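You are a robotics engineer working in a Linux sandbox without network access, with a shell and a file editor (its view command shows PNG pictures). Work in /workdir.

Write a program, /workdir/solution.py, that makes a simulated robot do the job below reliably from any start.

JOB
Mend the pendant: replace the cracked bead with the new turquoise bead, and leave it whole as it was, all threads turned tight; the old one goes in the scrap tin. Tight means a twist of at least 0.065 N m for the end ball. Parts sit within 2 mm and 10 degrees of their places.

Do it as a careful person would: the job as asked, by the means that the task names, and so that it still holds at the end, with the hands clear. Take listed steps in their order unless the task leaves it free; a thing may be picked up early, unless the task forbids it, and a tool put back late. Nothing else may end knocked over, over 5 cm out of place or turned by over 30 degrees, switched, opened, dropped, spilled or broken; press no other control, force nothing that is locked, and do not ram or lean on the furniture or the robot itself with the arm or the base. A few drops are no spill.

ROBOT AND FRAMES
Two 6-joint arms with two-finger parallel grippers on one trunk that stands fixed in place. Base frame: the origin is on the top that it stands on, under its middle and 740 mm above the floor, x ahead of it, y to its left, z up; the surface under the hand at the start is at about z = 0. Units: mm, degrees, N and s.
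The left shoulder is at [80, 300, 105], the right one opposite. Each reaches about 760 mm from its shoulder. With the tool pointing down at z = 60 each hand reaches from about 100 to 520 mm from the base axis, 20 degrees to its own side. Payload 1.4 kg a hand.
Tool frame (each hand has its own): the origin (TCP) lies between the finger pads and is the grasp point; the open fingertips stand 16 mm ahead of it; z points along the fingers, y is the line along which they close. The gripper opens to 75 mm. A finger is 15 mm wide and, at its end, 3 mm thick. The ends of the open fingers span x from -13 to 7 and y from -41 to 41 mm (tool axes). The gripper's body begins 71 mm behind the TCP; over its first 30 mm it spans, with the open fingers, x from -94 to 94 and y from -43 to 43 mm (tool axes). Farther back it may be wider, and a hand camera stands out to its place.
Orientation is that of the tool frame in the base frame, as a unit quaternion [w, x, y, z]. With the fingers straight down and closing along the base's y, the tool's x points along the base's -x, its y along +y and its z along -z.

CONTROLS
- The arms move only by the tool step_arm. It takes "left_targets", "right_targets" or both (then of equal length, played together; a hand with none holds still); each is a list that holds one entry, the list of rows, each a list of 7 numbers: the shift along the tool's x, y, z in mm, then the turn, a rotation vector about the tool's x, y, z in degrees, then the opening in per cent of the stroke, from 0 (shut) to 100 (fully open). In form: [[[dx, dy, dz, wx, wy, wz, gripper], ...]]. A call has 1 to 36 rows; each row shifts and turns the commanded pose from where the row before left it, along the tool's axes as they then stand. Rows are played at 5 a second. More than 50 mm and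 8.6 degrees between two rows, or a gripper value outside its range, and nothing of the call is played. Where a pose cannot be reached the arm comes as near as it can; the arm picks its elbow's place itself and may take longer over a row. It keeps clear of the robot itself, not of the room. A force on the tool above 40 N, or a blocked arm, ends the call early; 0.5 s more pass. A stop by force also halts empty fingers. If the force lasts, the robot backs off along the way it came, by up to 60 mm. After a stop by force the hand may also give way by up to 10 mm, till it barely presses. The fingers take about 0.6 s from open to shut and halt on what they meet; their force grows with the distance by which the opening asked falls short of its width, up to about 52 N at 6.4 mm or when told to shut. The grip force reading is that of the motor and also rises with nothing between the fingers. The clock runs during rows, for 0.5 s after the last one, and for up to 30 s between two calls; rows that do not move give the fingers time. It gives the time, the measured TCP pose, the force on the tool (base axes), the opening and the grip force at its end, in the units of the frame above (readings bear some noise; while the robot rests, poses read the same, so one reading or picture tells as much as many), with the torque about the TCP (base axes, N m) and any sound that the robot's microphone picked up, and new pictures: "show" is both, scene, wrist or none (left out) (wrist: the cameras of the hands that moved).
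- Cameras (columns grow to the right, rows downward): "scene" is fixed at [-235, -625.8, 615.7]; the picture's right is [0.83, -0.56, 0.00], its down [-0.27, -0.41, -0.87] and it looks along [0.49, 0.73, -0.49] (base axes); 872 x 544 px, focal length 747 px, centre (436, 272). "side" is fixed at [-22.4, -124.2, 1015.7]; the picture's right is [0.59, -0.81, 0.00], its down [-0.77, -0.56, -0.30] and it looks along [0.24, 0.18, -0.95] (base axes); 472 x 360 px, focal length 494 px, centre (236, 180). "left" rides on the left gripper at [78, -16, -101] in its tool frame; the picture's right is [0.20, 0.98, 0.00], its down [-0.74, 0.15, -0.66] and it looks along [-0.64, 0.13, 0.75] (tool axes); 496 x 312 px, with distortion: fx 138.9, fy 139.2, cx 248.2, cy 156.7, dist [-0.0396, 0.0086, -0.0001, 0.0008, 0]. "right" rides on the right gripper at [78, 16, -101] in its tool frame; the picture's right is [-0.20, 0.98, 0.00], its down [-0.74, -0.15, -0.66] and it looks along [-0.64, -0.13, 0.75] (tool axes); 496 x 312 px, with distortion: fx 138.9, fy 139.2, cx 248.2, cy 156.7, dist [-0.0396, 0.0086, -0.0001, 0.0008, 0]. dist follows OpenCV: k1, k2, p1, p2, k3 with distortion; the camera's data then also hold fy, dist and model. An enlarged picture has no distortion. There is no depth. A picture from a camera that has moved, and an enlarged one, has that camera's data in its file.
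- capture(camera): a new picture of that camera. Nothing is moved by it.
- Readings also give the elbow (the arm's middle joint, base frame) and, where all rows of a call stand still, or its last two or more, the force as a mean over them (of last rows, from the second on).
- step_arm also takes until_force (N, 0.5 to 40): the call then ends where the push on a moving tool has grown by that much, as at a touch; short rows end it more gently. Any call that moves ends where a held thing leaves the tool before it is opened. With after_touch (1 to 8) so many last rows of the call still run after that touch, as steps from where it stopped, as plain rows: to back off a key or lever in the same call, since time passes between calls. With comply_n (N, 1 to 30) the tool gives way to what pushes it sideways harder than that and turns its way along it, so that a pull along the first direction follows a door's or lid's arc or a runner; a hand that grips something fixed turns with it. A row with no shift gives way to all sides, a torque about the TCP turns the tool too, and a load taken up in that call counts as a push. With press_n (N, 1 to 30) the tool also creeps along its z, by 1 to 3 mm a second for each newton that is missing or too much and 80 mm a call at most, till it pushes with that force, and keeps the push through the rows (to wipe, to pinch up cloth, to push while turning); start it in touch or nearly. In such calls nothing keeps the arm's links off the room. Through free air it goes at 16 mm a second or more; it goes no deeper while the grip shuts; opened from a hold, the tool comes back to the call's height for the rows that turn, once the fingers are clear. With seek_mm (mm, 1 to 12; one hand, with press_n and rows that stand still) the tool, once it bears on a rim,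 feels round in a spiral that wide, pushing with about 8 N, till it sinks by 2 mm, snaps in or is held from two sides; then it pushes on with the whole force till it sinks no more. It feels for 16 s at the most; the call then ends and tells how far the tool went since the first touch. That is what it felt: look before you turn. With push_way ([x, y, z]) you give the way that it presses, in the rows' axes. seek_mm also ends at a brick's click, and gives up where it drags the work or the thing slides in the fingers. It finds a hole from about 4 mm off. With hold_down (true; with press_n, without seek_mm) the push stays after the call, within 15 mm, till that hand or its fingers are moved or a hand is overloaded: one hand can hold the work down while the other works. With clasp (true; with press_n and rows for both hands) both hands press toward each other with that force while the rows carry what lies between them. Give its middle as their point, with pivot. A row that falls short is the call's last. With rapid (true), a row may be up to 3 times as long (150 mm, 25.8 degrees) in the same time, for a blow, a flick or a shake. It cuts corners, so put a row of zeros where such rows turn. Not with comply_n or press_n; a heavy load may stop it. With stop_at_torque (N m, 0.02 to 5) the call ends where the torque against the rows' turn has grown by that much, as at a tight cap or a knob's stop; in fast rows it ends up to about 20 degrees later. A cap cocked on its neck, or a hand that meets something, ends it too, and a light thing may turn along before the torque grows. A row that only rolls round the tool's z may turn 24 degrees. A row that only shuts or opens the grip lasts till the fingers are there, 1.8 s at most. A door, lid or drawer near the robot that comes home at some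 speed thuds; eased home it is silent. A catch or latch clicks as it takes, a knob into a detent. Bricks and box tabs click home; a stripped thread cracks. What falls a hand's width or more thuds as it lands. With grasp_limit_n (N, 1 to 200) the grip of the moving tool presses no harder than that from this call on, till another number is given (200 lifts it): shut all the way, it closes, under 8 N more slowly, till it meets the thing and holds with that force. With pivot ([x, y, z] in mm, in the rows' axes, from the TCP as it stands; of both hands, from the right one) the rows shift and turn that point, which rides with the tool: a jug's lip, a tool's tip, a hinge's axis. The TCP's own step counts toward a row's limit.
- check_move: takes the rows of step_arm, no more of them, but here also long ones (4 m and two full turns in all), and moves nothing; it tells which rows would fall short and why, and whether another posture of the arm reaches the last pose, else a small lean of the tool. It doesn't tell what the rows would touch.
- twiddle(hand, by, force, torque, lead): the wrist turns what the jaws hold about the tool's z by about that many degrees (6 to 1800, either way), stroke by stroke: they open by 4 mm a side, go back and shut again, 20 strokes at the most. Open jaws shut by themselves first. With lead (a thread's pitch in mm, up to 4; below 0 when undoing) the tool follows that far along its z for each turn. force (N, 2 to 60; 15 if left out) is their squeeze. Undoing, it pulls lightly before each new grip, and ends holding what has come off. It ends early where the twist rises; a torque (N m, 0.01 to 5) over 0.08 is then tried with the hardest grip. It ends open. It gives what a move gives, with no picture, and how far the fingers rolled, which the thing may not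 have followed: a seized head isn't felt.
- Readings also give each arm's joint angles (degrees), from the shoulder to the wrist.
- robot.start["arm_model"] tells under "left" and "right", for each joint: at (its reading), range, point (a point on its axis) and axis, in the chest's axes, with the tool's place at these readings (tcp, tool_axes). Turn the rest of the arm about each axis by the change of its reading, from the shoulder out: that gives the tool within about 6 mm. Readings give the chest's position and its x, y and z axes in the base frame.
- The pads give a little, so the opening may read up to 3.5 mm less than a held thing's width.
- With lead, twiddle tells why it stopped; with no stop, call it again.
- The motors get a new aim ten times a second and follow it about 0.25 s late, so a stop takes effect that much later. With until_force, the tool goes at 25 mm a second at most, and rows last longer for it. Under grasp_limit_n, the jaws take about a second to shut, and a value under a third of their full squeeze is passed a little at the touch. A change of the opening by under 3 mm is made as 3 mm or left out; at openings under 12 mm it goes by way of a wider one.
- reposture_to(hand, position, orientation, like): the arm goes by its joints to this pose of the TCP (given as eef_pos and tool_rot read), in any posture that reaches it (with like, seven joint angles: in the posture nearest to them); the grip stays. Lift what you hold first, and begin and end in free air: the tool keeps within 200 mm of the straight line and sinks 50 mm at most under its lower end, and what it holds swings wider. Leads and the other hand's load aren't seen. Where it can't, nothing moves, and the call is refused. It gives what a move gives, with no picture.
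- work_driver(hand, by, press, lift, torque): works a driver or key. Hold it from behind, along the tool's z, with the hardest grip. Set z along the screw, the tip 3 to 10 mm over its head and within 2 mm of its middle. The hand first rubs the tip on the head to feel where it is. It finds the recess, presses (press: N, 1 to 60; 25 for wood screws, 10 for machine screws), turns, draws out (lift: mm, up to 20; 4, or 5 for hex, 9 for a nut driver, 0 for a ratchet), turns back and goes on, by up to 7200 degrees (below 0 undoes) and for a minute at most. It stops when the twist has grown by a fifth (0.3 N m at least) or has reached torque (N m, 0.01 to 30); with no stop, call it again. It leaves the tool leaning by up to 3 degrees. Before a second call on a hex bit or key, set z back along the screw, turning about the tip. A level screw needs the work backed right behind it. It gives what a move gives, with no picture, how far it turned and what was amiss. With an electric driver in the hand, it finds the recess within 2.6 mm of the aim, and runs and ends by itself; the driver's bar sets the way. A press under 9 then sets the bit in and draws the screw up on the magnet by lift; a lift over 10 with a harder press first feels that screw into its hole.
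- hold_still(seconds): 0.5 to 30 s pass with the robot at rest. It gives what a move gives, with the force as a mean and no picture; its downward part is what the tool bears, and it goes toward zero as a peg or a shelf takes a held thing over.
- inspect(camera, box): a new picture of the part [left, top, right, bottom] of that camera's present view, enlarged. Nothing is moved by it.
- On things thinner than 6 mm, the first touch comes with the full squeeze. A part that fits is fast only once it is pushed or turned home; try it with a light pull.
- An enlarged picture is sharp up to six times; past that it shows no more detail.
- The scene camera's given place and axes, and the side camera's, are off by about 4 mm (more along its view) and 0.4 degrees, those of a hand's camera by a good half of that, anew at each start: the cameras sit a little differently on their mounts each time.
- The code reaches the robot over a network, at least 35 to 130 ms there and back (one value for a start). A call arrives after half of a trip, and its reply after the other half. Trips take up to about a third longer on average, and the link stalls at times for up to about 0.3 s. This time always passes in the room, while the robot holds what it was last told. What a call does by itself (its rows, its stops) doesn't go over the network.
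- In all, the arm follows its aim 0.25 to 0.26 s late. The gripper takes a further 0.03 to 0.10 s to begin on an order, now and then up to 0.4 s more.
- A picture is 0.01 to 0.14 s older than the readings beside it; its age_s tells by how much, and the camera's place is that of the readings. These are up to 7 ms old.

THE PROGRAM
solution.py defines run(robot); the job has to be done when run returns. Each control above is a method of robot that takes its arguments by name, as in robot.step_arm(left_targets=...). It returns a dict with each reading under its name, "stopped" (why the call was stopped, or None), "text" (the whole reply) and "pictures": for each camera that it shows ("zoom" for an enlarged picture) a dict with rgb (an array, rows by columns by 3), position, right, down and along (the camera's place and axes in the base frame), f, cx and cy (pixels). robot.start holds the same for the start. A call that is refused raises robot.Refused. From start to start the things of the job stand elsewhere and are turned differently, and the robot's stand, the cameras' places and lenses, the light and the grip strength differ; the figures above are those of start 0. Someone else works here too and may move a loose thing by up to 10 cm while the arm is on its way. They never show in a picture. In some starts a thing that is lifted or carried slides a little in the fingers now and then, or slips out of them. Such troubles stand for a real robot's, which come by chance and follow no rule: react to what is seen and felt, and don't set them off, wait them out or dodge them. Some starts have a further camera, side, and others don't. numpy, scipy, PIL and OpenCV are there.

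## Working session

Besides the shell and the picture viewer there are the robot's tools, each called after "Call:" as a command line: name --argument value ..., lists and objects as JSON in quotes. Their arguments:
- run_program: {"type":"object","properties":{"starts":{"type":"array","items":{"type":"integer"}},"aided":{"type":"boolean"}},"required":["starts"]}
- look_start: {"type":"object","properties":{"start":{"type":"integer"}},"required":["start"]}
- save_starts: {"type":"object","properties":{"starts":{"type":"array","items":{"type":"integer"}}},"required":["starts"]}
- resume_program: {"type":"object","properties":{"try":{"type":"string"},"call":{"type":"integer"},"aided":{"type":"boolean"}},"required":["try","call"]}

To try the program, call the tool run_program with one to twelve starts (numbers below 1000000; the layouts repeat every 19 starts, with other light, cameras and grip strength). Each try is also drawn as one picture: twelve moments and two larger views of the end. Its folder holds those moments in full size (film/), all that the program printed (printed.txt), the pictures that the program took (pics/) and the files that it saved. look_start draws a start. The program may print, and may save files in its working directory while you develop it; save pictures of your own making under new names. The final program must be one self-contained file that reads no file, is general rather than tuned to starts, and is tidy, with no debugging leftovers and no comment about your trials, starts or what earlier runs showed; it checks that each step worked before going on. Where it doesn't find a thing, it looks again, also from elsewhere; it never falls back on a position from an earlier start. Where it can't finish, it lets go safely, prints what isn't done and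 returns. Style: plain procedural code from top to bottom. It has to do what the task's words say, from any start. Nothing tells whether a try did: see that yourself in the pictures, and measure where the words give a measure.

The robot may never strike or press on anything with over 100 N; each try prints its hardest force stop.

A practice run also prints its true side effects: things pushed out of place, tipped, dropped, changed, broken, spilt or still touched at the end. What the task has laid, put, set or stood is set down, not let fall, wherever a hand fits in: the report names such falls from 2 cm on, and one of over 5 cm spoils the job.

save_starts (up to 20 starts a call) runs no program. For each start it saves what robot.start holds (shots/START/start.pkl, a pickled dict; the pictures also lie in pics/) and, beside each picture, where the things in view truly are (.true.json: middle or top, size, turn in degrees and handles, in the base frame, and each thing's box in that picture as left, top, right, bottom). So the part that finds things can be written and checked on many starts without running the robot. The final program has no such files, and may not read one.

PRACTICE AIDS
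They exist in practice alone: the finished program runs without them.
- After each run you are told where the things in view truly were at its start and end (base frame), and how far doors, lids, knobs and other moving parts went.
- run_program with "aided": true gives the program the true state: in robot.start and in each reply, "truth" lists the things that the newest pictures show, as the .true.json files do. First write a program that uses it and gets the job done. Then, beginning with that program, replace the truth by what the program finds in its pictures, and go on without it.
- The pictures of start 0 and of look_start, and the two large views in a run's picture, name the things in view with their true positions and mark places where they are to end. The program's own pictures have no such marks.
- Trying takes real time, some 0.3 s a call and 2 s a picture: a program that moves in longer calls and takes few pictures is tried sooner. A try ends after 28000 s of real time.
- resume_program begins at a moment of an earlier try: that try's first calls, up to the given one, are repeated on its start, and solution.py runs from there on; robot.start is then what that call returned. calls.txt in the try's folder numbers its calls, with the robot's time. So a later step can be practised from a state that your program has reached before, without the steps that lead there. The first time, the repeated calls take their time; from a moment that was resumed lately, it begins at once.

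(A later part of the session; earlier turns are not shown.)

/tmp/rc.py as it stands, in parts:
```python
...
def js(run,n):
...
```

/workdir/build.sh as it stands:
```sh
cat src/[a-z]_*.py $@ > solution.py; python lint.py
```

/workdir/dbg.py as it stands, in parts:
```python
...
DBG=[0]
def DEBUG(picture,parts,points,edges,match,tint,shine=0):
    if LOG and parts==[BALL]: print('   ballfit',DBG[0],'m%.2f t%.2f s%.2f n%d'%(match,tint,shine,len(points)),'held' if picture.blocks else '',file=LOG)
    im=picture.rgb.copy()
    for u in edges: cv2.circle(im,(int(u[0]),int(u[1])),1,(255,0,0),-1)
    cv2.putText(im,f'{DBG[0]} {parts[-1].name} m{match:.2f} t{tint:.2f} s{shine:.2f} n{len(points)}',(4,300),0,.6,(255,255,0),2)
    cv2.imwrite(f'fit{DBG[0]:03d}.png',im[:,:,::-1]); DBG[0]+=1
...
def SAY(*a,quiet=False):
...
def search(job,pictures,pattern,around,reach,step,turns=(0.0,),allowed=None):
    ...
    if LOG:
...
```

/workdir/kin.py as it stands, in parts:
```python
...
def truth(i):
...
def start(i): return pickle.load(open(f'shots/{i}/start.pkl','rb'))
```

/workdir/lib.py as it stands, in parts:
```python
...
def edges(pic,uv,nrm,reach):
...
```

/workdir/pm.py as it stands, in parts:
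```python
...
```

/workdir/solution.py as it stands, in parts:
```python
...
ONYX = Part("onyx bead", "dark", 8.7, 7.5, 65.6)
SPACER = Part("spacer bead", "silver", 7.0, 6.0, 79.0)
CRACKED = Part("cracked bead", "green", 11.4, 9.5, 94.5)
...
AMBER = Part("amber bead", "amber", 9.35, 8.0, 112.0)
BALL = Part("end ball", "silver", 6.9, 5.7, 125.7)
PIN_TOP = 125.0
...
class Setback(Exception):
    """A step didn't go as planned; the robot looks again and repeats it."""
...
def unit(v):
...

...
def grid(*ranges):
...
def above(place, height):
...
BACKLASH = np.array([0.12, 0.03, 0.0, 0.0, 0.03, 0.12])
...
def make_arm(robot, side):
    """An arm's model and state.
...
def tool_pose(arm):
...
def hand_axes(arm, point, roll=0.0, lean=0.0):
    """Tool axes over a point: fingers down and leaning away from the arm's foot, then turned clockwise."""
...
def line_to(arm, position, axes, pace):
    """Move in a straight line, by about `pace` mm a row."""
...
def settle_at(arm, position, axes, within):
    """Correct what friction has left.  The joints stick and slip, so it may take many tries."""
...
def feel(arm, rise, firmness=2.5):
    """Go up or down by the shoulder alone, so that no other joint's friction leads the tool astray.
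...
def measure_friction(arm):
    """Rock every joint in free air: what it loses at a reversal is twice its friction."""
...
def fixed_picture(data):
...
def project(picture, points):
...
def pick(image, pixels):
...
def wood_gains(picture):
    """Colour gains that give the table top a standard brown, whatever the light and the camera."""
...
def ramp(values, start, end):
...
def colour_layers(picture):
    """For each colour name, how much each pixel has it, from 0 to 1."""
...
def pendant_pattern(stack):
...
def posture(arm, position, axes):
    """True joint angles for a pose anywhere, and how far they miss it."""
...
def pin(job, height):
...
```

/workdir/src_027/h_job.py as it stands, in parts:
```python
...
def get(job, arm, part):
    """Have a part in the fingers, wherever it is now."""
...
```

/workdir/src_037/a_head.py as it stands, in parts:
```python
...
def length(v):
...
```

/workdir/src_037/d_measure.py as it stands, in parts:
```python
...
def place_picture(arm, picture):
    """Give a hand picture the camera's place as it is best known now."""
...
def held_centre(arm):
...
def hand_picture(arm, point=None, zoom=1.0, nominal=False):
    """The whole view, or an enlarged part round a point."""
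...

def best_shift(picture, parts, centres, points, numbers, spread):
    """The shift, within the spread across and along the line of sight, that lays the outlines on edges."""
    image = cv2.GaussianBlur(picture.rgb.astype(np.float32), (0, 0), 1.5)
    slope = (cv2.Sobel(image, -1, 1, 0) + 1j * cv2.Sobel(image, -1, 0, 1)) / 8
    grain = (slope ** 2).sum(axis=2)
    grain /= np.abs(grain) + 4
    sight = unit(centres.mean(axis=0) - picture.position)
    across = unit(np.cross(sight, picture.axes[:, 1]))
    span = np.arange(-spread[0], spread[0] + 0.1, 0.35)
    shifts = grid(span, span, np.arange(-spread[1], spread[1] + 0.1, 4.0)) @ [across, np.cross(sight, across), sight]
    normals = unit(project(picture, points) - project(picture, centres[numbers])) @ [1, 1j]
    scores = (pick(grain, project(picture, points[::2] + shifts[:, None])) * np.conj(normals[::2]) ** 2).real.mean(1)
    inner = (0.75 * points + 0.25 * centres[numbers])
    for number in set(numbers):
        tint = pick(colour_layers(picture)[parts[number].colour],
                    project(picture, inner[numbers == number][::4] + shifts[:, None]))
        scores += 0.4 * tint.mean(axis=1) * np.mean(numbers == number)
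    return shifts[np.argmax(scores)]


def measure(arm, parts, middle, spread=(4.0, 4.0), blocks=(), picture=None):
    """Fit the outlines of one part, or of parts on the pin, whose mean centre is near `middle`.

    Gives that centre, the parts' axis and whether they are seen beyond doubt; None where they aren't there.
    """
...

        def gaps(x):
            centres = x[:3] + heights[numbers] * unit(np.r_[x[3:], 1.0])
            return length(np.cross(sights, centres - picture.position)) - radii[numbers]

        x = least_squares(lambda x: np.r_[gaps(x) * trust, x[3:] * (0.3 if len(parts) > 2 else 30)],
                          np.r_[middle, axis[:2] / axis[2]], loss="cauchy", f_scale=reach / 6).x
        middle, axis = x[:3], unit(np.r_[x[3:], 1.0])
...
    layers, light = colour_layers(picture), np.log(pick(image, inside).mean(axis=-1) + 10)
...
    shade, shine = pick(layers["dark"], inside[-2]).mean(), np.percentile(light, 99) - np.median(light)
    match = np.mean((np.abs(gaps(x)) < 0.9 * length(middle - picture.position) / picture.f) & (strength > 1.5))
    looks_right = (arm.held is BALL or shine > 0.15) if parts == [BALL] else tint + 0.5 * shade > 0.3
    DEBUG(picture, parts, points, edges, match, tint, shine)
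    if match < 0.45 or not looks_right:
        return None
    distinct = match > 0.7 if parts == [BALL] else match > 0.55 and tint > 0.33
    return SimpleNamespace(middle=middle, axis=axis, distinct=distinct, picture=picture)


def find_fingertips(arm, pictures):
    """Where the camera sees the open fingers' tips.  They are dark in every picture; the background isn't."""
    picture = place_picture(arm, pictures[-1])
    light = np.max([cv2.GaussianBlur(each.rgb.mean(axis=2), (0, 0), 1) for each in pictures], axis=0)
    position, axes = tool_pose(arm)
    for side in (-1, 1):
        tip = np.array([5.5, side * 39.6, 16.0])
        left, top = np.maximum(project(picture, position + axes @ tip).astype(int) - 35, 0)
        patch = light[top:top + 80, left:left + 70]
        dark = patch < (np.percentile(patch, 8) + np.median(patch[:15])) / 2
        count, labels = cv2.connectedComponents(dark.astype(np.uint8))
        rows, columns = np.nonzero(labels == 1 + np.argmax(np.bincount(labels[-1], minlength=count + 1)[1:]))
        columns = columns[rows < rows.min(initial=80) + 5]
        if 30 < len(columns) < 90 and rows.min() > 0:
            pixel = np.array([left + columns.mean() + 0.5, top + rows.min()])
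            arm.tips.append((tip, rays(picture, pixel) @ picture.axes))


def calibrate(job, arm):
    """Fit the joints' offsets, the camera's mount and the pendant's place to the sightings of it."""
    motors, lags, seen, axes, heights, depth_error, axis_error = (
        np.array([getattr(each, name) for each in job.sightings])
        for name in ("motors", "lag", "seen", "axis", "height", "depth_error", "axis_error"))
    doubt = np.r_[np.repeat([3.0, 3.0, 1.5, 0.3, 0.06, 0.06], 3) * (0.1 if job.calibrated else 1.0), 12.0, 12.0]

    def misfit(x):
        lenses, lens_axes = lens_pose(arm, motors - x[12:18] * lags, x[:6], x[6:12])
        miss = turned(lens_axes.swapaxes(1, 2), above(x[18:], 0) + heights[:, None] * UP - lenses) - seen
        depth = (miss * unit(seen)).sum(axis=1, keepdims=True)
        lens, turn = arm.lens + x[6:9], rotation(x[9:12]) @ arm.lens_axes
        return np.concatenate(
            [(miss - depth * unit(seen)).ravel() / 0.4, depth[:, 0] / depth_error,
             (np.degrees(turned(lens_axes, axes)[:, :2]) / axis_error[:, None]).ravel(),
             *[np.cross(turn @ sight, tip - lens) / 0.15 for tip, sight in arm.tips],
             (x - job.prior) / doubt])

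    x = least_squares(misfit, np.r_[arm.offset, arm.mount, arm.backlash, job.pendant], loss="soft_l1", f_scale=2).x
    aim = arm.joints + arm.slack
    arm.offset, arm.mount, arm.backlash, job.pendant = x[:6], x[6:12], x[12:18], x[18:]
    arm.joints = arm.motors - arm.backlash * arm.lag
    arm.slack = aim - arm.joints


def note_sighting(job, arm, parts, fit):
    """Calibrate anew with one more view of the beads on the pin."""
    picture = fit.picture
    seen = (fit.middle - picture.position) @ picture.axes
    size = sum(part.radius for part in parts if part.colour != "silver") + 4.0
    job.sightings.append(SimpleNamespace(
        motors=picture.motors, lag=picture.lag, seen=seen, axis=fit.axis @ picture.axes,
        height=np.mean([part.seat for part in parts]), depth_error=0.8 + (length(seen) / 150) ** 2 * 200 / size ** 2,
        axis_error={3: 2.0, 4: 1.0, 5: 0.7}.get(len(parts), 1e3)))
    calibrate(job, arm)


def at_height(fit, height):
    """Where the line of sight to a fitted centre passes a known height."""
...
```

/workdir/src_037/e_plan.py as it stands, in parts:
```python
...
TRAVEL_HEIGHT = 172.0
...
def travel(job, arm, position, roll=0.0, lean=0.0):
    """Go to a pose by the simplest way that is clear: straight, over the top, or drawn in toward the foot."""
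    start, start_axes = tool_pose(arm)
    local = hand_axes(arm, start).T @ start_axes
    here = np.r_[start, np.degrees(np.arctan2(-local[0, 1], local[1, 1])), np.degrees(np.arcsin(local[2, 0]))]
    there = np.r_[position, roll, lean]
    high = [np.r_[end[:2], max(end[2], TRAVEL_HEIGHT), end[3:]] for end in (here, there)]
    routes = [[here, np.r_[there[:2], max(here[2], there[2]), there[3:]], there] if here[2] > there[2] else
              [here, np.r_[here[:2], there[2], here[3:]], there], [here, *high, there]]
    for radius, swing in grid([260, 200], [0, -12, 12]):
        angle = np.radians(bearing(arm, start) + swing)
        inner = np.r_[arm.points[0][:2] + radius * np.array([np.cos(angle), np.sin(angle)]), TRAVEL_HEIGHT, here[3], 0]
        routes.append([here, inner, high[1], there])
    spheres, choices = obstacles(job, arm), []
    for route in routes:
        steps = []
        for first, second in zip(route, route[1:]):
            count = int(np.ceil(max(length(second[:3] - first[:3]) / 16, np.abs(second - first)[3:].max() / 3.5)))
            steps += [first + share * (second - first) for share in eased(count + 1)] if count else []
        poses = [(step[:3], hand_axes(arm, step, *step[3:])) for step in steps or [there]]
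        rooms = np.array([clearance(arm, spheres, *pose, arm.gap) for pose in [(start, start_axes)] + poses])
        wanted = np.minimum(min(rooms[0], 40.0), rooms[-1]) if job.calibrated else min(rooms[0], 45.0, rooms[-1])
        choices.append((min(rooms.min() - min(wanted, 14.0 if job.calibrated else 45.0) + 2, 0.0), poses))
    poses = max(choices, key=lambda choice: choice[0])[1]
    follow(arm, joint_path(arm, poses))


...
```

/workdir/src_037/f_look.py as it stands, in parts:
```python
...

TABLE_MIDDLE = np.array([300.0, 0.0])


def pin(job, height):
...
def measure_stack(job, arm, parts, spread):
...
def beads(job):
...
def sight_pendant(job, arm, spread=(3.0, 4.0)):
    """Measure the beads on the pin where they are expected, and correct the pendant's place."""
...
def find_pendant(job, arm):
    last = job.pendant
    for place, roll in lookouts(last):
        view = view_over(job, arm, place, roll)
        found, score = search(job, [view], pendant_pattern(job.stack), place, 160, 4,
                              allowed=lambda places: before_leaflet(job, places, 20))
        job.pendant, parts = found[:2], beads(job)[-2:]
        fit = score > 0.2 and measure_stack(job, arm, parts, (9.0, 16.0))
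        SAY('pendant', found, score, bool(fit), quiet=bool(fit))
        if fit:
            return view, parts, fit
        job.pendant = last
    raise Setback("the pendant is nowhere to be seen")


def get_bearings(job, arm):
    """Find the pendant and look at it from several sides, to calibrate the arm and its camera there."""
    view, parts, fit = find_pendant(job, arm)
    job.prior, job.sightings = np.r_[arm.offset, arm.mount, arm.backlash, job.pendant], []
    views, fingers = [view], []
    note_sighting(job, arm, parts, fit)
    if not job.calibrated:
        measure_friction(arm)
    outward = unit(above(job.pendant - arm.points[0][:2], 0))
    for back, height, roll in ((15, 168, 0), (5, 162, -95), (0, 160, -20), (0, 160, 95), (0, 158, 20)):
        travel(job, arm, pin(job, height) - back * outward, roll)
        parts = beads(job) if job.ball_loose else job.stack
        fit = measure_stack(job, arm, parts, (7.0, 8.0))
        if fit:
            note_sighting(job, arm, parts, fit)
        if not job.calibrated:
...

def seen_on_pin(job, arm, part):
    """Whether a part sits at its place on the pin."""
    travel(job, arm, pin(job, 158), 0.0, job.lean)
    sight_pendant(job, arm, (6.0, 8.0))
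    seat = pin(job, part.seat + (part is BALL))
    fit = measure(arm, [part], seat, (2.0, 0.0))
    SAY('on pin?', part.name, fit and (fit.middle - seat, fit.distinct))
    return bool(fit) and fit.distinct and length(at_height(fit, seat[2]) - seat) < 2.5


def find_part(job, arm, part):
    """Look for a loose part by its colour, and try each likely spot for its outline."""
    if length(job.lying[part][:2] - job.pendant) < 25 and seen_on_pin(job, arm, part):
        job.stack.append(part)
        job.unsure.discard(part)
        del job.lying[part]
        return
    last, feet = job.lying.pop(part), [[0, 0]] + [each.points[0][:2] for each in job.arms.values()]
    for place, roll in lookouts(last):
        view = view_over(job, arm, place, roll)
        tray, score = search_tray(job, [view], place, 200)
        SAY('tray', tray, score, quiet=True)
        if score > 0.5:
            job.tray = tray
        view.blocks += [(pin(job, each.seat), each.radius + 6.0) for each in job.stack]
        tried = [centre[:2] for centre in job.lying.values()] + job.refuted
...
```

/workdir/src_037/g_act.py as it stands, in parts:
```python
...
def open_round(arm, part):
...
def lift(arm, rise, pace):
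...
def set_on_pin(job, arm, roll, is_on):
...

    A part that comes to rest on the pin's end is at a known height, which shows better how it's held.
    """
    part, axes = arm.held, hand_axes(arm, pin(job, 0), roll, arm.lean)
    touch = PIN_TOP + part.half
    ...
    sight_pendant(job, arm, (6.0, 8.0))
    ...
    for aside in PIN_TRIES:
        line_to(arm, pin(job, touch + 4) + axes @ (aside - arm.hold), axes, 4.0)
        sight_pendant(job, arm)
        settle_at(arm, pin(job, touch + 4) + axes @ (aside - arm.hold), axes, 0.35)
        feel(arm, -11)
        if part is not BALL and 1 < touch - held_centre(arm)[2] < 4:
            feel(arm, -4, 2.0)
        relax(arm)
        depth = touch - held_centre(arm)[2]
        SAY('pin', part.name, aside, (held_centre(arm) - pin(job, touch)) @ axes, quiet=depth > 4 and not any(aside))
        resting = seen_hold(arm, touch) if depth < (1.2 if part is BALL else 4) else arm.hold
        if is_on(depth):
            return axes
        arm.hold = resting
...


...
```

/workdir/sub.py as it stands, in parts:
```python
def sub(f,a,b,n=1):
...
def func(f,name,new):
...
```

View /workdir/tmp/a.png

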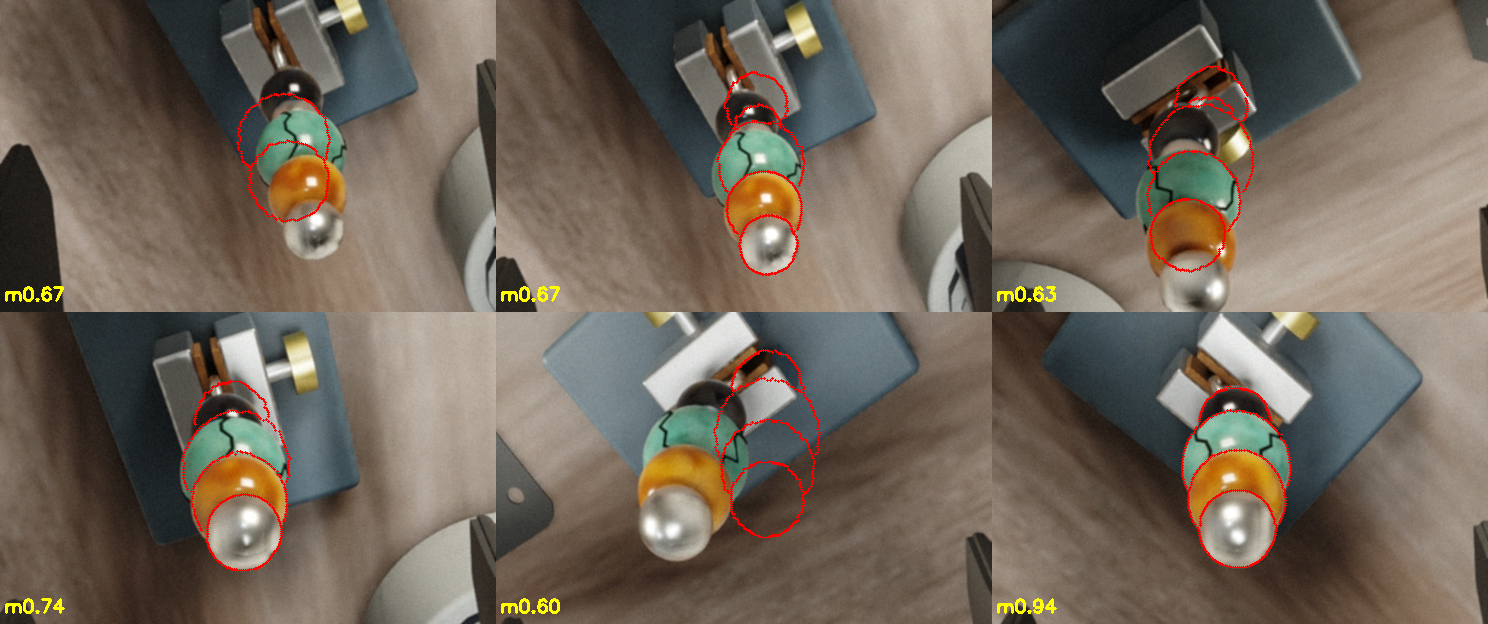

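```bash
cd /workdir && cat > /tmp/rc3.py <<'E'
exec(open('/tmp/rc.py').read().split('for run in')[0])
d='runs/037_start105'
T=[float(l.split()[1]) for l in open(d+'/calls.txt') if 'inspect' in l]
fs=sorted(int(f.split('/')[-1].split('_')[0]) for f in glob.glob(d+'/pics/*_zoom.png'))
job=SimpleNamespace(leaflet=None)
import kin
t=[x for x in kin.truth(10) if x['name']=='leaflet'] if isinstance(kin.truth(10),list) else kin.truth(10)['leaflet']; print(t)
last=None
for t,n in zip(T,fs):
    if t>780:
        p=js('037_start105',n); R=p.axes@LA.T; P=p.position-R@lens
        if last is None or length(P-last)>30: print(n,t,P.round(0),R[:,2].round(2),end=' | ')
        last=P
E
python /tmp/rc3.py; python - <<'E'
import cv2,numpy as np
ims=[cv2.imread('/workdir/runs/037_start105/film/'+f) for f in ('08_797s.png','09_942s.png','10_1103s.png','11_1261s.png')]
ims=[i[:400,100:700] for i in ims]
cv2.imwrite('/workdir/tmp/a.png',np.vstack([np.hstack(ims[:2]),np.hstack(ims[2:])]))
E
```

```text
[  77.87   16.88 -100.47]
{'name': 'leaflet', 'centre': [447.0, -184.0, 133.0], 'size': [420.0, 193.0, 265.0], 'yaw': -88.0, 'tilt': 0, 'foot_top_z': [0.0, 265.0], 'box': [-14, -1, 114, 149]}
671 781.1 [  81. -123.  178.] [-0.    0.03 -1.  ] | 704 844.1 [107. -21. 184.] [ 0.01  0.07 -1.  ] | 707 848.8 [ 129. -227.  180.] [ 0.2   0.21 -0.96] | 710 854.0 [257. -12. 190.] [ 0.08  0.13 -0.99] | 713 858.4 [ 257. -240.  182.] [ 0.04  0.   -1.  ] | 715 864.9 [ 98. 118. 192.] [ 0.02  0.27 -0.96] | 718 870.2 [322. -78. 190.] [ 0.11  0.1  -0.99] | 720 873.8 [ 338. -248.  183.] [ 0.07  0.01 -1.  ] | 722 880.0 [207.  91. 192.] [ 0.09  0.25 -0.96] | 725 884.8 [110. 214. 182.] [ 0.05  0.56 -0.83] | 749 945.2 [100. 114. 191.] [ 0.15  0.26 -0.95] | 752 952.1 [102. 150. 197.] [ 0.05  0.26 -0.96] | 764 984.7 [207.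  93. 183.] [ 0.09  0.24 -0.97] | 767 988.5 [110. -22. 181.] [ 0.01  0.05 -1.  ] | 771 992.4 [258. -11. 187.] [ 0.09  0.13 -0.99] | 774 995.0 [292.  45. 186.] [ 0.15  0.21 -0.97] | 777 998.2 [319. -82. 179.] [ 0.08  0.07 -0.99] | 781 1009.1 [471. 139. 186.] [ 0.54  0.56 -0.62] | 786 1026.4 [447.  85.  97.] [ 0.88 -0.47 -0.01] | 790 1037.4 [501. 144. 102.] [ 0.47  0.49 -0.73] | 795 1047.4 [481. 151. 180.] [ 0.48  0.46 -0.75] | 804 1062.1 [345.   7. 182.] [ 0.17  0.19 -0.97] | 811 1085.5 [359.  20. 190.] [ 0.14  0.14 -0.98] | 814 1092.4 [289.  47. 185.] [ 0.13  0.21 -0.97] | 817 1095.7 [322. -82. 177.] [ 0.09  0.07 -0.99] | 819 1099.9 [207.  90. 186.] [ 0.09  0.23 -0.97] | 823 1103.0 [258. -12. 178.] [ 0.07  0.11 -0.99] | 826 1107.3 [ 97. 117. 186.] [ 0.03  0.26 -0.97] | 829 1114.4 [ 337. -245.  180.] [ 0.05  0.02 -1.  ] | 831 1120.0 [113. -21. 181.] [ 0.01  0.05 -1.  ] | 834 1125.3 [ 255. -236.  179.] [ 0.03  0.01 -1.  ] | 836 1128.3 [ 147. -212.  176.] [ 0.14  0.13 -0.98] | 842 1137.0 [348.  11. 184.] [ 0.18  0.2  -0.96] | 849 1160.2 [359.  21. 189.] [ 0.14  0.14 -0.98] | 853 1167.1 [288.  46. 183.] [ 0.13  0.2  -0.97] | 856 1170.3 [322. -82. 178.] [ 0.09  0.07 -0.99] | 858 1174.5 [206.  90. 189.] [ 0.09  0.24 -0.97] | 861 1177.5 [258. -12. 183.] [ 0.09  0.11 -0.99] | 864 1181.8 [ 97. 119. 184.] [ 0.02  0.26 -0.97] | 867 1188.9 [ 336. -249.  181.] [ 0.06  0.   -1.  ] | 869 1194.4 [108. -20. 183.] [-0.    0.05 -1.  ] | 872 1199.8 [ 256. -239.  179.] [ 0.03  0.01 -1.  ] | 874 1202.8 [ 142. -212.  177.] [ 0.12  0.13 -0.98] | 884 1236.6 [269. -38.  62.] [ 0.    0.02 -1.  ] | 903 1261.3 [340.   1. 188.] [ 0.17  0.19 -0.97] | 
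```

View /workdir/tmp/a.png

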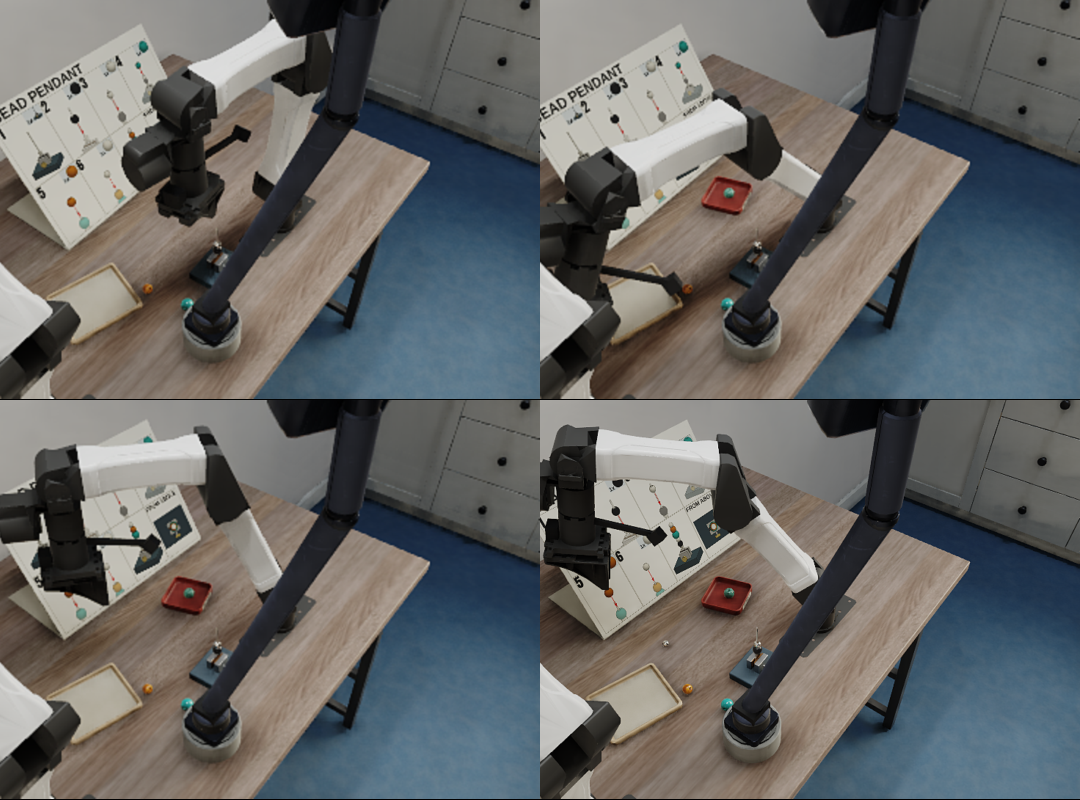

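```bash
cd /workdir && python - <<'E'
from sub import *
func('d_measure.py','best_shift','''
def best_shift(picture, parts, centres, points, numbers, spread):
    """The shift, within the spread across and along the line of sight, that lays the outlines on edges."""
    image = cv2.GaussianBlur(picture.rgb.astype(np.float32), (0, 0), 1.5)
    slope = (cv2.Sobel(image, -1, 1, 0) + 1j * cv2.Sobel(image, -1, 0, 1)) / 8
    grain = (slope ** 2).sum(axis=2)
    grain /= np.abs(grain) + 4
    normals = unit(project(picture, points) - project(picture, centres[numbers])) @ [1, 1j]
    inner = 0.75 * points + 0.25 * centres[numbers]

    def score(shifts):
        total = (pick(grain, project(picture, points[::2] + shifts[:, None])) * np.conj(normals[::2]) ** 2).real.mean(1)
        for number in set(numbers):
            tint = pick(colour_layers(picture)[parts[number].colour],
                        project(picture, inner[numbers == number][::4] + shifts[:, None]))
            total += 0.4 * tint.mean(axis=1) * np.mean(numbers == number)
        return total

    sight = unit(centres.mean(axis=0) - picture.position)
    across = unit(np.cross(sight, picture.axes[:, 1]))
    span = np.arange(-spread[0], spread[0] + 0.1, 0.35)
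    shifts = grid(span, span, np.arange(-spread[1], spread[1] + 0.1, 4.0)) @ [across, np.cross(sight, across), sight]
    return shifts[np.argmax(np.concatenate([score(some) for some in np.array_split(shifts, len(shifts) // 2000 + 1)]))]
''')
sub('d_measure.py','''    tint = np.mean([pick(layers[parts[number].colour], pixel) for number, pixel in zip(numbers, inside[-2])])
''','''    tints = np.array([pick(layers[parts[number].colour], pixel) for number, pixel in zip(numbers, inside[-2])])
    tint = tints.mean()
''')
sub('d_measure.py','''    DEBUG(picture, parts, points, edges, match, tint, shine)
''','''    DEBUG(picture, parts, points, edges, match, tint, shine, tints, numbers, strength, gaps(x), middle)
''')
sub('d_measure.py','''    arm.slack = aim - arm.joints
''','''    arm.slack = aim - arm.joints
    return 0.4 * length(misfit(x)[:3 * len(seen)].reshape(-1, 3))
''')
s=open('dbg.py').read()
s=s.replace("def DEBUG(picture,parts,points,edges,match,tint,shine=0):\n","def DEBUG(picture,parts,points,edges,match,tint,shine,tints,numbers,strength,gaps,middle):\n    if LOG and parts!=[BALL]: print('   fit',DBG[0],'m%.2f'%match,' '.join('%s:%d:%.2f'%(p.name[:3],(numbers==k).sum(),tints[numbers==k].mean()) for k,p in enumerate(parts) if (numbers==k).any()),'held' if picture.blocks else '',file=LOG)\n")
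open('dbg.py','w').write(s)
E
sh build.sh dbg.py; cat > /tmp/rc4.py <<'E'
import sys,json,pickle,glob,re,time; sys.path.insert(0,'/workdir')
import solution as S; from solution import *
import kin
S.SAY=lambda *a,**k:None
LAST=[None]
def DBGF(picture,parts,points,edges,match,tint,shine,tints,numbers,strength,gaps,middle):
    on=np.abs(gaps)<0.9*length(middle-picture.position)/picture.f
    LAST[0]=(match,np.mean(on*ramp(strength,1.5,6)),{p.name[:3]:(int((numbers==k).sum()),round(float(tints[numbers==k].mean()),2)) for k,p in enumerate(parts) if (numbers==k).any() and p.colour!='silver'})
S.DEBUG=DBGF
ST_=[ONYX,SPACER,CRACKED,AMBER,BALL]
def js(run,n):
    j=json.load(open(f'{run}/pics/{n:03d}_zoom.json')); j['rgb']=cv2.imread(f'{run}/pics/{n:03d}_zoom.png')[:,:,::-1].copy(); return fixed_picture(j)
def setup(run):
    L=int(run.split('start')[1])%19; st=kin.start(L); pend=np.array(kin.truth(L)['pendant clamp']['centre'][:2])
    arms=[make_arm(SimpleNamespace(start=st),s) for s in ('left','right')]; arm=min(arms,key=lambda a:length(a.points[0][:2]-pend))
    ns=sorted(int(f.split('/')[-1].split('_')[0]) for f in glob.glob(run+'/pics/*_zoom.png'))[:17]
    return arm,pend,ns
def load(arm,run,n,roll):
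    p=js(run,n); R=Rotation.from_matrix(p.axes@arm.lens_axes.T).as_matrix(); off=arm.offset; arm.offset=np.zeros(6); lim=arm.limits; arm.limits=lim+[-10,10]
    q,miss=posture(arm,p.position-R@arm.lens,R); arm.offset=off; arm.limits=lim
    lag=np.clip((q-arm.motors)/0.12,-1,1); arm.motors,arm.lag=q,lag; arm.joints=q-arm.backlash*lag
    p.motors,p.lag,p.gains=q,lag,arm.gains; return place_picture(arm,p)
if __name__=='__main__':
  for run in sorted(glob.glob(sys.argv[1])):
    arm,pend,ns=setup(run); t=time.time()
    job=SimpleNamespace(sightings=[],calibrated=False,pendant=pend,leaflet=None,stack=ST_)
    v=load(arm,run,ns[0],0); arm.gains=v.gains=wood_gains(v)
    found,score=search(job,[v],pendant_pattern(ST_),job.pendant,160,4); job.pendant=found[:2]; o=[]; ms=[]; mt=[]; q=[]
    for k,n in enumerate([ns[1]]+ns[2::3]):
        p=load(arm,run,n,0); parts=[CRACKED,AMBER] if k==0 else ST_; m=pin(job,np.mean([q.seat for q in parts]))
        f=measure(arm,parts,m,(15,12) if k else (20,16),picture=p)
        if k==0: job.prior=np.r_[arm.offset,arm.mount,arm.backlash,job.pendant]
        if not f: o.append(-1); continue
        o.append(int(length(np.cross(f.middle-m,unit(m-p.position))))); ms.append(LAST[0][0]); q.append(LAST[0][1]); mt.append(LAST[0][2])
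        note_sighting(job,arm,parts,f)
    r=calibrate(job,arm)
    print(run[5:],'sc%.2f'%score,o,'m%.2f q%.2f'%(min(ms),min(q)),{k:min(t[k][1] for t in mt if k in t) for k in ('ony','cra','amb')},'res',r.round(1),'%.0fs'%(time.time()-t),flush=True)
E
(python /tmp/rc4.py 'runs/037_*' > /tmp/o1.txt &  python /tmp/rc4.py 'runs/03[56]_*' > /tmp/o2.txt; wait); cat /tmp/o1.txt /tmp/o2.txt
```

```text
037_start100 sc0.32 [0, 0, 0, 0, 0, 0] m0.84 q0.82 {'ony': 0.62, 'cra': 0.33, 'amb': 0.61} res [0.1 0.4 0.1 0.3 0.1 0.1] 5s
037_start101 sc0.59 [10, 1, 9, 1, 0, 0] m0.88 q0.84 {'ony': 0.86, 'cra': 0.79, 'amb': 0.56} res [0.4 0.2 0.3 0.1 0.2 0. ] 5s
037_start102 sc0.49 [12, 1, 2, 0, 1, 0] m0.84 q0.82 {'ony': 0.75, 'cra': 0.73, 'amb': 0.56} res [0.4 0.1 0.2 0.  0.1 0.3] 4s
037_start103 sc0.46 [0, 2, 5, 2, 0, 1] m0.71 q0.63 {'ony': 0.57, 'cra': 0.79, 'amb': 0.64} res [0.7 1.2 0.2 0.6 0.2 0.4] 4s
037_start104 sc0.44 [12, 3, 5, 0, 2, 0] m0.75 q0.70 {'ony': 0.83, 'cra': 0.73, 'amb': 0.62} res [0.6 0.5 0.2 0.4 0.2 0.3] 4s
037_start105 sc0.36 [14, 2, 3, 1, 2, 1] m0.76 q0.73 {'ony': 0.7, 'cra': 0.52, 'amb': 0.68} res [0.1 0.7 0.7 0.3 0.6 0.6] 4s
037_start106 sc0.56 [1, 0, 2, 0, 2, 0] m0.85 q0.83 {'ony': 0.87, 'cra': 0.65, 'amb': 0.61} res [0.4 0.2 0.2 0.1 0.2 0.3] 5s
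037_start107 sc0.50 [0, 0, 7, 0, 2, 0] m0.88 q0.85 {'ony': 0.43, 'cra': 0.37, 'amb': 0.59} res [0.3 0.2 0.2 0.1 0.3 0.1] 4s
037_start108 sc0.59 [11, 3, 6, 1, 1, 0] m0.87 q0.86 {'ony': 0.91, 'cra': 0.75, 'amb': 0.61} res [0.6 0.2 0.4 0.4 0.2 0.4] 4s
037_start109 sc0.44 [1, 0, 3, 0, 1, 0] m0.85 q0.80 {'ony': 0.92, 'cra': 0.8, 'amb': 0.67} res [0.2 0.1 0.1 0.1 0.1 0.2] 4s
037_start110 sc0.37 [1, 1, 6, 0, 0, 0] m0.76 q0.72 {'ony': 0.68, 'cra': 0.71, 'amb': 0.63} res [0.5 0.2 0.  0.2 0.1 0.1] 4s
037_start111 sc0.60 [0, 1, 1, 0, 0, 0] m0.90 q0.90 {'ony': 0.85, 'cra': 0.65, 'amb': 0.59} res [0.4 0.4 0.1 0.  0.1 0.3] 5s
035_start33 sc0.55 [8, 1, 3, 1, 1, 0] m0.85 q0.83 {'ony': 0.9, 'cra': 0.76, 'amb': 0.67} res [0.2 0.3 0.1 0.1 0.1 0.1] 5s
035_start34 sc0.54 [1, 3, 1, 0, 1, 0] m0.76 q0.75 {'ony': 0.96, 'cra': 0.77, 'amb': 0.63} res [0.2 0.3 0.1 0.3 0.1 0.3] 5s
035_start35 sc0.57 [10, 0, 4, 0, 1, 0] m0.86 q0.84 {'ony': 0.78, 'cra': 0.5, 'amb': 0.58} res [0.3 0.1 0.1 0.2 0.2 0.1] 4s
035_start36 sc0.51 [1, 1, 1, 0, 1, 0] m0.79 q0.79 {'ony': 0.93, 'cra': 0.79, 'amb': 0.64} res [0.3 0.1 0.1 0.3 0.1 0.1] 5s
035_start37 sc0.50 [8, 2, 2, 0, 2, 0] m0.84 q0.84 {'ony': 0.82, 'cra': 0.75, 'amb': 0.59} res [0.5 0.5 0.2 0.2 0.4 0.3] 5s
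035_start38 sc0.51 [0, 0, 5, 0, 2, 0] m0.81 q0.81 {'ony': 0.91, 'cra': 0.76, 'amb': 0.6} res [0.7 0.5 0.3 0.3 0.2 0.2] 4s
035_start41 sc0.58 [0, 1, 0, 0, 1, 0] m0.81 q0.81 {'ony': 0.92, 'cra': 0.78, 'amb': 0.63} res [0.6 0.3 0.4 0.3 0.4 0.2] 5s
035_start42 sc0.48 [9, 0, 0, 0, 0, 0] m0.78 q0.77 {'ony': 0.93, 'cra': 0.62, 'amb': 0.55} res [0.5 0.2 0.2 0.1 0.2 0.3] 4s
035_start44 sc0.54 [10, 0, 9, 0, 1, 0] m0.85 q0.84 {'ony': 0.9, 'cra': 0.76, 'amb': 0.64} res [0.3 0.1 0.3 0.1 0.3 0.3] 4s
035_start46 sc0.56 [13, 0, 7, 0, 1, 0] m0.90 q0.88 {'ony': 0.9, 'cra': 0.8, 'amb': 0.56} res [0.3 0.2 0.3 0.2 0.3 0.3] 4s
035_start61 sc0.34 [0, 0, 5, 0, 0, 0] m0.88 q0.87 {'ony': 0.86, 'cra': 0.58, 'amb': 0.69} res [0.3 0.1 0.2 0.1 0.3 0.1] 4s
035_start63 sc0.54 [0, 0, 3, 0, 0, 0] m0.86 q0.83 {'ony': 0.87, 'cra': 0.74, 'amb': 0.66} res [0.3 0.3 0.3 0.2 0.2 0.2] 5s
036_start39 sc0.54 [11, 1, 2, 0, 0, 0] m0.82 q0.80 {'ony': 0.85, 'cra': 0.77, 'amb': 0.59} res [0.6 0.6 0.1 0.2 0.1 0.1] 4s
036_start40 sc0.42 [13, 1, 2, 2, 2, 0] m0.83 q0.81 {'ony': 0.92, 'cra': 0.65, 'amb': 0.66} res [0.8 0.4 0.3 0.4 0.2 0.4] 4s
036_start43 sc0.48 [1, 0, 3, 0, 1, 0] m0.83 q0.82 {'ony': 0.84, 'cra': 0.64, 'amb': 0.62} res [0.3 0.2 0.2 0.2 0.2 0.1] 4s
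036_start45 sc0.55 [0, 0, 3, 0, 2, 0] m0.79 q0.78 {'ony': 0.77, 'cra': 0.74, 'amb': 0.57} res [0.4 0.1 0.2 0.3 0.1 0.2] 4s
036_start47 sc0.49 [0, 2, 4, 1, 1, 0] m0.82 q0.80 {'ony': 0.9, 'cra': 0.72, 'amb': 0.65} res [0.4 0.4 0.3 0.2 0.3 0.2] 4s
036_start48 sc0.58 [10, 0, 2, 0, 3, 0] m0.76 q0.75 {'ony': 0.87, 'cra': 0.79, 'amb': 0.59} res [0.5 0.5 0.1 0.4 0.2 0.3] 4s
036_start49 sc0.64 [0, 0, 5, 0, 2, 0] m0.85 q0.82 {'ony': 0.9, 'cra': 0.67, 'amb': 0.67} res [0.8 0.2 0.2 0.2 0.2 0.1] 4s
036_start50 sc0.59 [0, 0, 3, 0, 1, 0] m0.87 q0.86 {'ony': 0.92, 'cra': 0.79, 'amb': 0.59} res [0.3 0.2 0.2 0.1 0.2 0.1] 4s
036_start51 sc0.52 [0, 2, 5, 0, 2, 0] m0.83 q0.80 {'ony': 0.87, 'cra': 0.7, 'amb': 0.67} res [0.8 0.1 0.3 0.2 0.3 0.1] 4s
036_start53 sc0.41 [2, 3, 2, 1, 0, 0] m0.82 q0.79 {'ony': 0.87, 'cra': 0.81, 'amb': 0.63} res [0.4 0.3 0.1 0.5 0.1 0.2] 4s
036_start57 sc0.55 [3, 0, 1, 0, 2, 0] m0.81 q0.80 {'ony': 0.92, 'cra': 0.81, 'amb': 0.63} res [0.6 0.5 0.2 0.1 0.2 0.2] 4s
036_start80 sc0.48 [1, 1, 9, 0, 0, 0] m0.89 q0.88 {'ony': 0.91, 'cra': 0.77, 'amb': 0.69} res [0.5 0.3 0.1 0.  0.1 0.1] 5s
```

```bash
cd /workdir && python - <<'E'
from sub import *
s=open('src/d_measure.py').read()
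a=s.index('    inside = project(picture, np.linspace(middle'); b=s.index('def find_fingertips')
s=s[:a]+'''    match = np.mean((np.abs(gaps(x)) < 0.9 * length(middle - picture.position) / picture.f) & (strength > 1.5))
    inside = project(picture, np.linspace(middle + heights[numbers] * axis, points, 11)[2:9])
    layers, light = colour_layers(picture), np.log(pick(image, inside).mean(axis=-1) + 10)
    tints = np.array([pick(layers[parts[number].colour], pixel) for number, pixel in zip(numbers, inside[-2])])
    if parts == [BALL]:
        looks_right, distinct = arm.held is BALL or np.percentile(light, 99) - np.median(light) > 0.15, match > 0.7
    else:
        shaded = tints + 0.5 * pick(layers["dark"], inside[-2])
        looks_right = shaded.mean() > 0.3 and all(
            shaded[numbers == number].mean() > 0.2 for number, part in enumerate(parts)
            if part.colour != "silver" and np.sum(numbers == number) > 20)
        distinct = match > 0.55 and tints.mean() > 0.3
    DEBUG(picture, parts, points, edges, match, tints.mean(), np.percentile(light, 99) - np.median(light), tints, numbers, strength, gaps(x), middle)
    if match < 0.45 or not looks_right:
        return None
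    return SimpleNamespace(middle=middle, axis=axis, distinct=distinct, picture=picture)


'''+s[b:]
open('src/d_measure.py','w').write(s)
sub('d_measure.py','''    """Fit the joints' offsets, the camera's mount and the pendant's place to the sightings of it."""''',
 '''    """Fit the joints' offsets, the camera's mount and the pendant's place to the sightings; gives the worst miss."""''')
sub('d_measure.py','reshape(-1, 3))\n','reshape(-1, 3)).max()\n')
sub('d_measure.py','''    """Calibrate anew with one more view of the beads on the pin."""''','''    """Calibrate anew with this and the last few views of the beads on the pin; gives the worst miss."""''')
sub('d_measure.py','''.get(len(parts), 1e3)))
    calibrate(job, arm)''','''.get(len(parts), 1e3)))
    del job.sightings[:-6]
    return calibrate(job, arm)''')
sub('f_look.py','parts, (9.0, 16.0))','parts, (20.0, 16.0))')
sub('f_look.py','''TABLE_MIDDLE = np.array([300.0, 0.0])
''','''TABLE_MIDDLE = np.array([300.0, 0.0])
TOUR = [(15, 168, 0), (5, 162, -95), (0, 160, -20), (0, 160, 95), (0, 158, 20)]    # setback, height and roll
'''.replace('setback, height and roll','distance, height and roll'))
s=open('src/f_look.py').read()
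a=s.index('    job.prior, job.sightings = '); b=s.index('    if not job.calibrated:\n        find_fingertips')
s=s[:a]+'''    known = np.r_[arm.offset, arm.mount, arm.backlash] if job.calibrated else np.r_[np.zeros(12), BACKLASH]
    job.prior, job.sightings = np.r_[known, job.pendant], []
    worst_miss = note_sighting(job, arm, parts, fit)
    if not job.calibrated:
        measure_friction(arm)
    outward, parts = unit(above(job.pendant - arm.points[0][:2], 0)), beads(job) if job.ball_loose else job.stack
    stops, unseen, views, fingers = 3 * TOUR, 0, [view], []
    while len(job.sightings) < 6 or worst_miss > 2.0:
        if unseen > 2 or not stops:
            raise Setback("the views of the pendant don't agree")
        distance, height, roll = stops.pop(0)
        travel(job, arm, pin(job, height) - distance * outward, roll)
        if fit := measure_stack(job, arm, parts, (15.0, 12.0)):
            worst_miss = note_sighting(job, arm, parts, fit)
        else:
            unseen += 1
        SAY('tour', len(stops), bool(fit), worst_miss, quiet=len(stops) > 9 and bool(fit) and worst_miss < 1.5)
        if not job.calibrated:
            position, axes = tool_pose(arm)
            fingers.append(hand_picture(arm, position + axes @ [5.5, 0, 16], 4.5, nominal=True))
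        views.append(hand_picture(arm))
'''+s[b:]
open('src/f_look.py','w').write(s)
func('f_look.py','seen_on_pin','''
def found_on_pin(job, arm, part):
    """Whether a loose part is seen at its seat on the pin; it then counts as threaded."""
    seat = pin(job, part.seat + (part is BALL))
    fit = measure(arm, [part], seat, (4.0, 0.0))
    SAY('on pin?', part.name, fit and (at_height(fit, seat[2]) - seat, fit.distinct), quiet=bool(fit) and fit.distinct and length(at_height(fit, seat[2]) - seat) < 2.5)
    if not fit or not fit.distinct or length(at_height(fit, seat[2]) - seat) > 5:
        return False
    job.stack.append(part)
    job.unsure.remove(part)
    del job.lying[part]
    return True
''')
sub('f_look.py','''    if length(job.lying[part][:2] - job.pendant) < 25 and seen_on_pin(job, arm, part):
        job.stack.append(part)
        job.unsure.discard(part)
        del job.lying[part]
        return
''','''    if length(job.lying[part][:2] - job.pendant) < 25:
        for roll in (0, 60, -60):
            travel(job, arm, pin(job, 158), roll, job.lean)
            if found_on_pin(job, arm, part):
                return
''')
sub('h_job.py','''        job.stack.append(part)
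        open_round(arm, part)
        lift(arm, PIN_TOP + 12 - part.seat, 5.0)
    sight_pendant(job, arm)
''','''        job.lying[part] = pin(job, part.half)
        job.unsure.add(part)
        open_round(arm, part)
        lift(arm, PIN_TOP + 12 - part.seat, 5.0)
        if not found_on_pin(job, arm, part):
            raise Setback("the %s isn't seen on the pin" % part.name)
''')
sub('g_act.py','''        line_to(arm, pin(job, touch + 4) + axes @ (aside - arm.hold), axes, 4.0)
        sight_pendant(job, arm)
        settle_at(arm, pin(job, touch + 4) + axes @ (aside - arm.hold), axes, 0.35)
        feel(arm, -11)
''','''        line_to(arm, pin(job, touch + 4) + axes @ (aside - arm.hold), axes, 4.0)
        sight_pendant(job, arm)
        settle_at(arm, pin(job, touch + 4) + axes @ (aside - arm.hold), axes, 0.35)
        start = held_centre(arm)
        feel(arm, -11)
''')
sub('g_act.py','''        depth = touch - held_centre(arm)[2]
''','''        depth, drift = touch - held_centre(arm)[2], length((held_centre(arm) - start)[:2])
        SAY('drift', part.name, depth, drift, quiet=drift < 2.2)
''')
sub('g_act.py','        if is_on(depth):\n','        if drift < 3.0 and is_on(depth):\n')
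sub('g_act.py','''    A part that comes to rest on the pin's end is at a known height, which shows better how it's held.
''','''    A part that drifts aside on the way down is sliding past the pin.  One that comes to rest on the
    pin's end is at a known height, which shows better how it's held.
''')
sub('e_plan.py','''    start, start_axes = tool_pose(arm)
    local = hand_axes''','''    if posture(arm, position, hand_axes(arm, position, roll, lean))[1] > 30:
        raise Setback("the hand can't get there")
    start, start_axes = tool_pose(arm)
    local = hand_axes''')
E
sh build.sh dbg.py; python - <<'E'
import sys; sys.path.insert(0,'/workdir')
from solution import *; import kin
for L in range(19):
    st=kin.start(L); pend=np.array(kin.truth(L)['pendant clamp']['centre'][:2])
    arms=[make_arm(SimpleNamespace(start=st),s) for s in ('left','right')]; arm=min(arms,key=lambda a:length(a.points[0][:2]-pend)); o=[a for a in arms if a is not arm][0]
    out=unit(above(pend-arm.points[0][:2],0)); w=0
    for off in (np.zeros(6),np.array([0,3,3,-4,0,0]),np.array([0,-3,3,-4,4,4])):
        arm.offset=off
        w=max(w,*[posture(arm,p,hand_axes(arm,p,r))[1] for b,h,r in TOUR for p in [above(pend,h)-b*out]])
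    p=above(o.points[0],TRAVEL_HEIGHT)+[210,0,0]
    print(L,round(w,1),round(posture(o,p,hand_axes(o,p))[1],1),end=' | ')
E
grep -h -A400 "^## pin" runs/03[56]*/moves.txt | grep -c zzz
```

```text
0 3.2 0.0 | 1 3.5 0.0 | 2 3.2 0.0 | 3 3.4 0.0 | 4 10.6 0.0 | 5 3.6 0.0 | 6 3.5 0.0 | 7 3.6 0.0 | 8 4.0 0.0 | 9 3.2 0.0 | 10 7.1 0.0 | 11 4.7 0.0 | 12 5.6 0.0 | 13 3.2 0.0 | 14 5.9 0.0 | 15 3.2 0.0 | 16 3.9 0.0 | 17 3.4 0.0 | 18 4.1 0.0 | 0
```

```bash
cd /workdir && python pm.py 037_start104 590 680 8 0.4 && cp tmp/a.png tmp/b.png && python pm.py 037_start111 580 665 8 0.4 && python -c "
import cv2,numpy as np
cv2.imwrite('tmp/a.png',np.vstack([cv2.imread('tmp/b.png'),cv2.imread('tmp/a.png')]))"
```

```text
16
16
```

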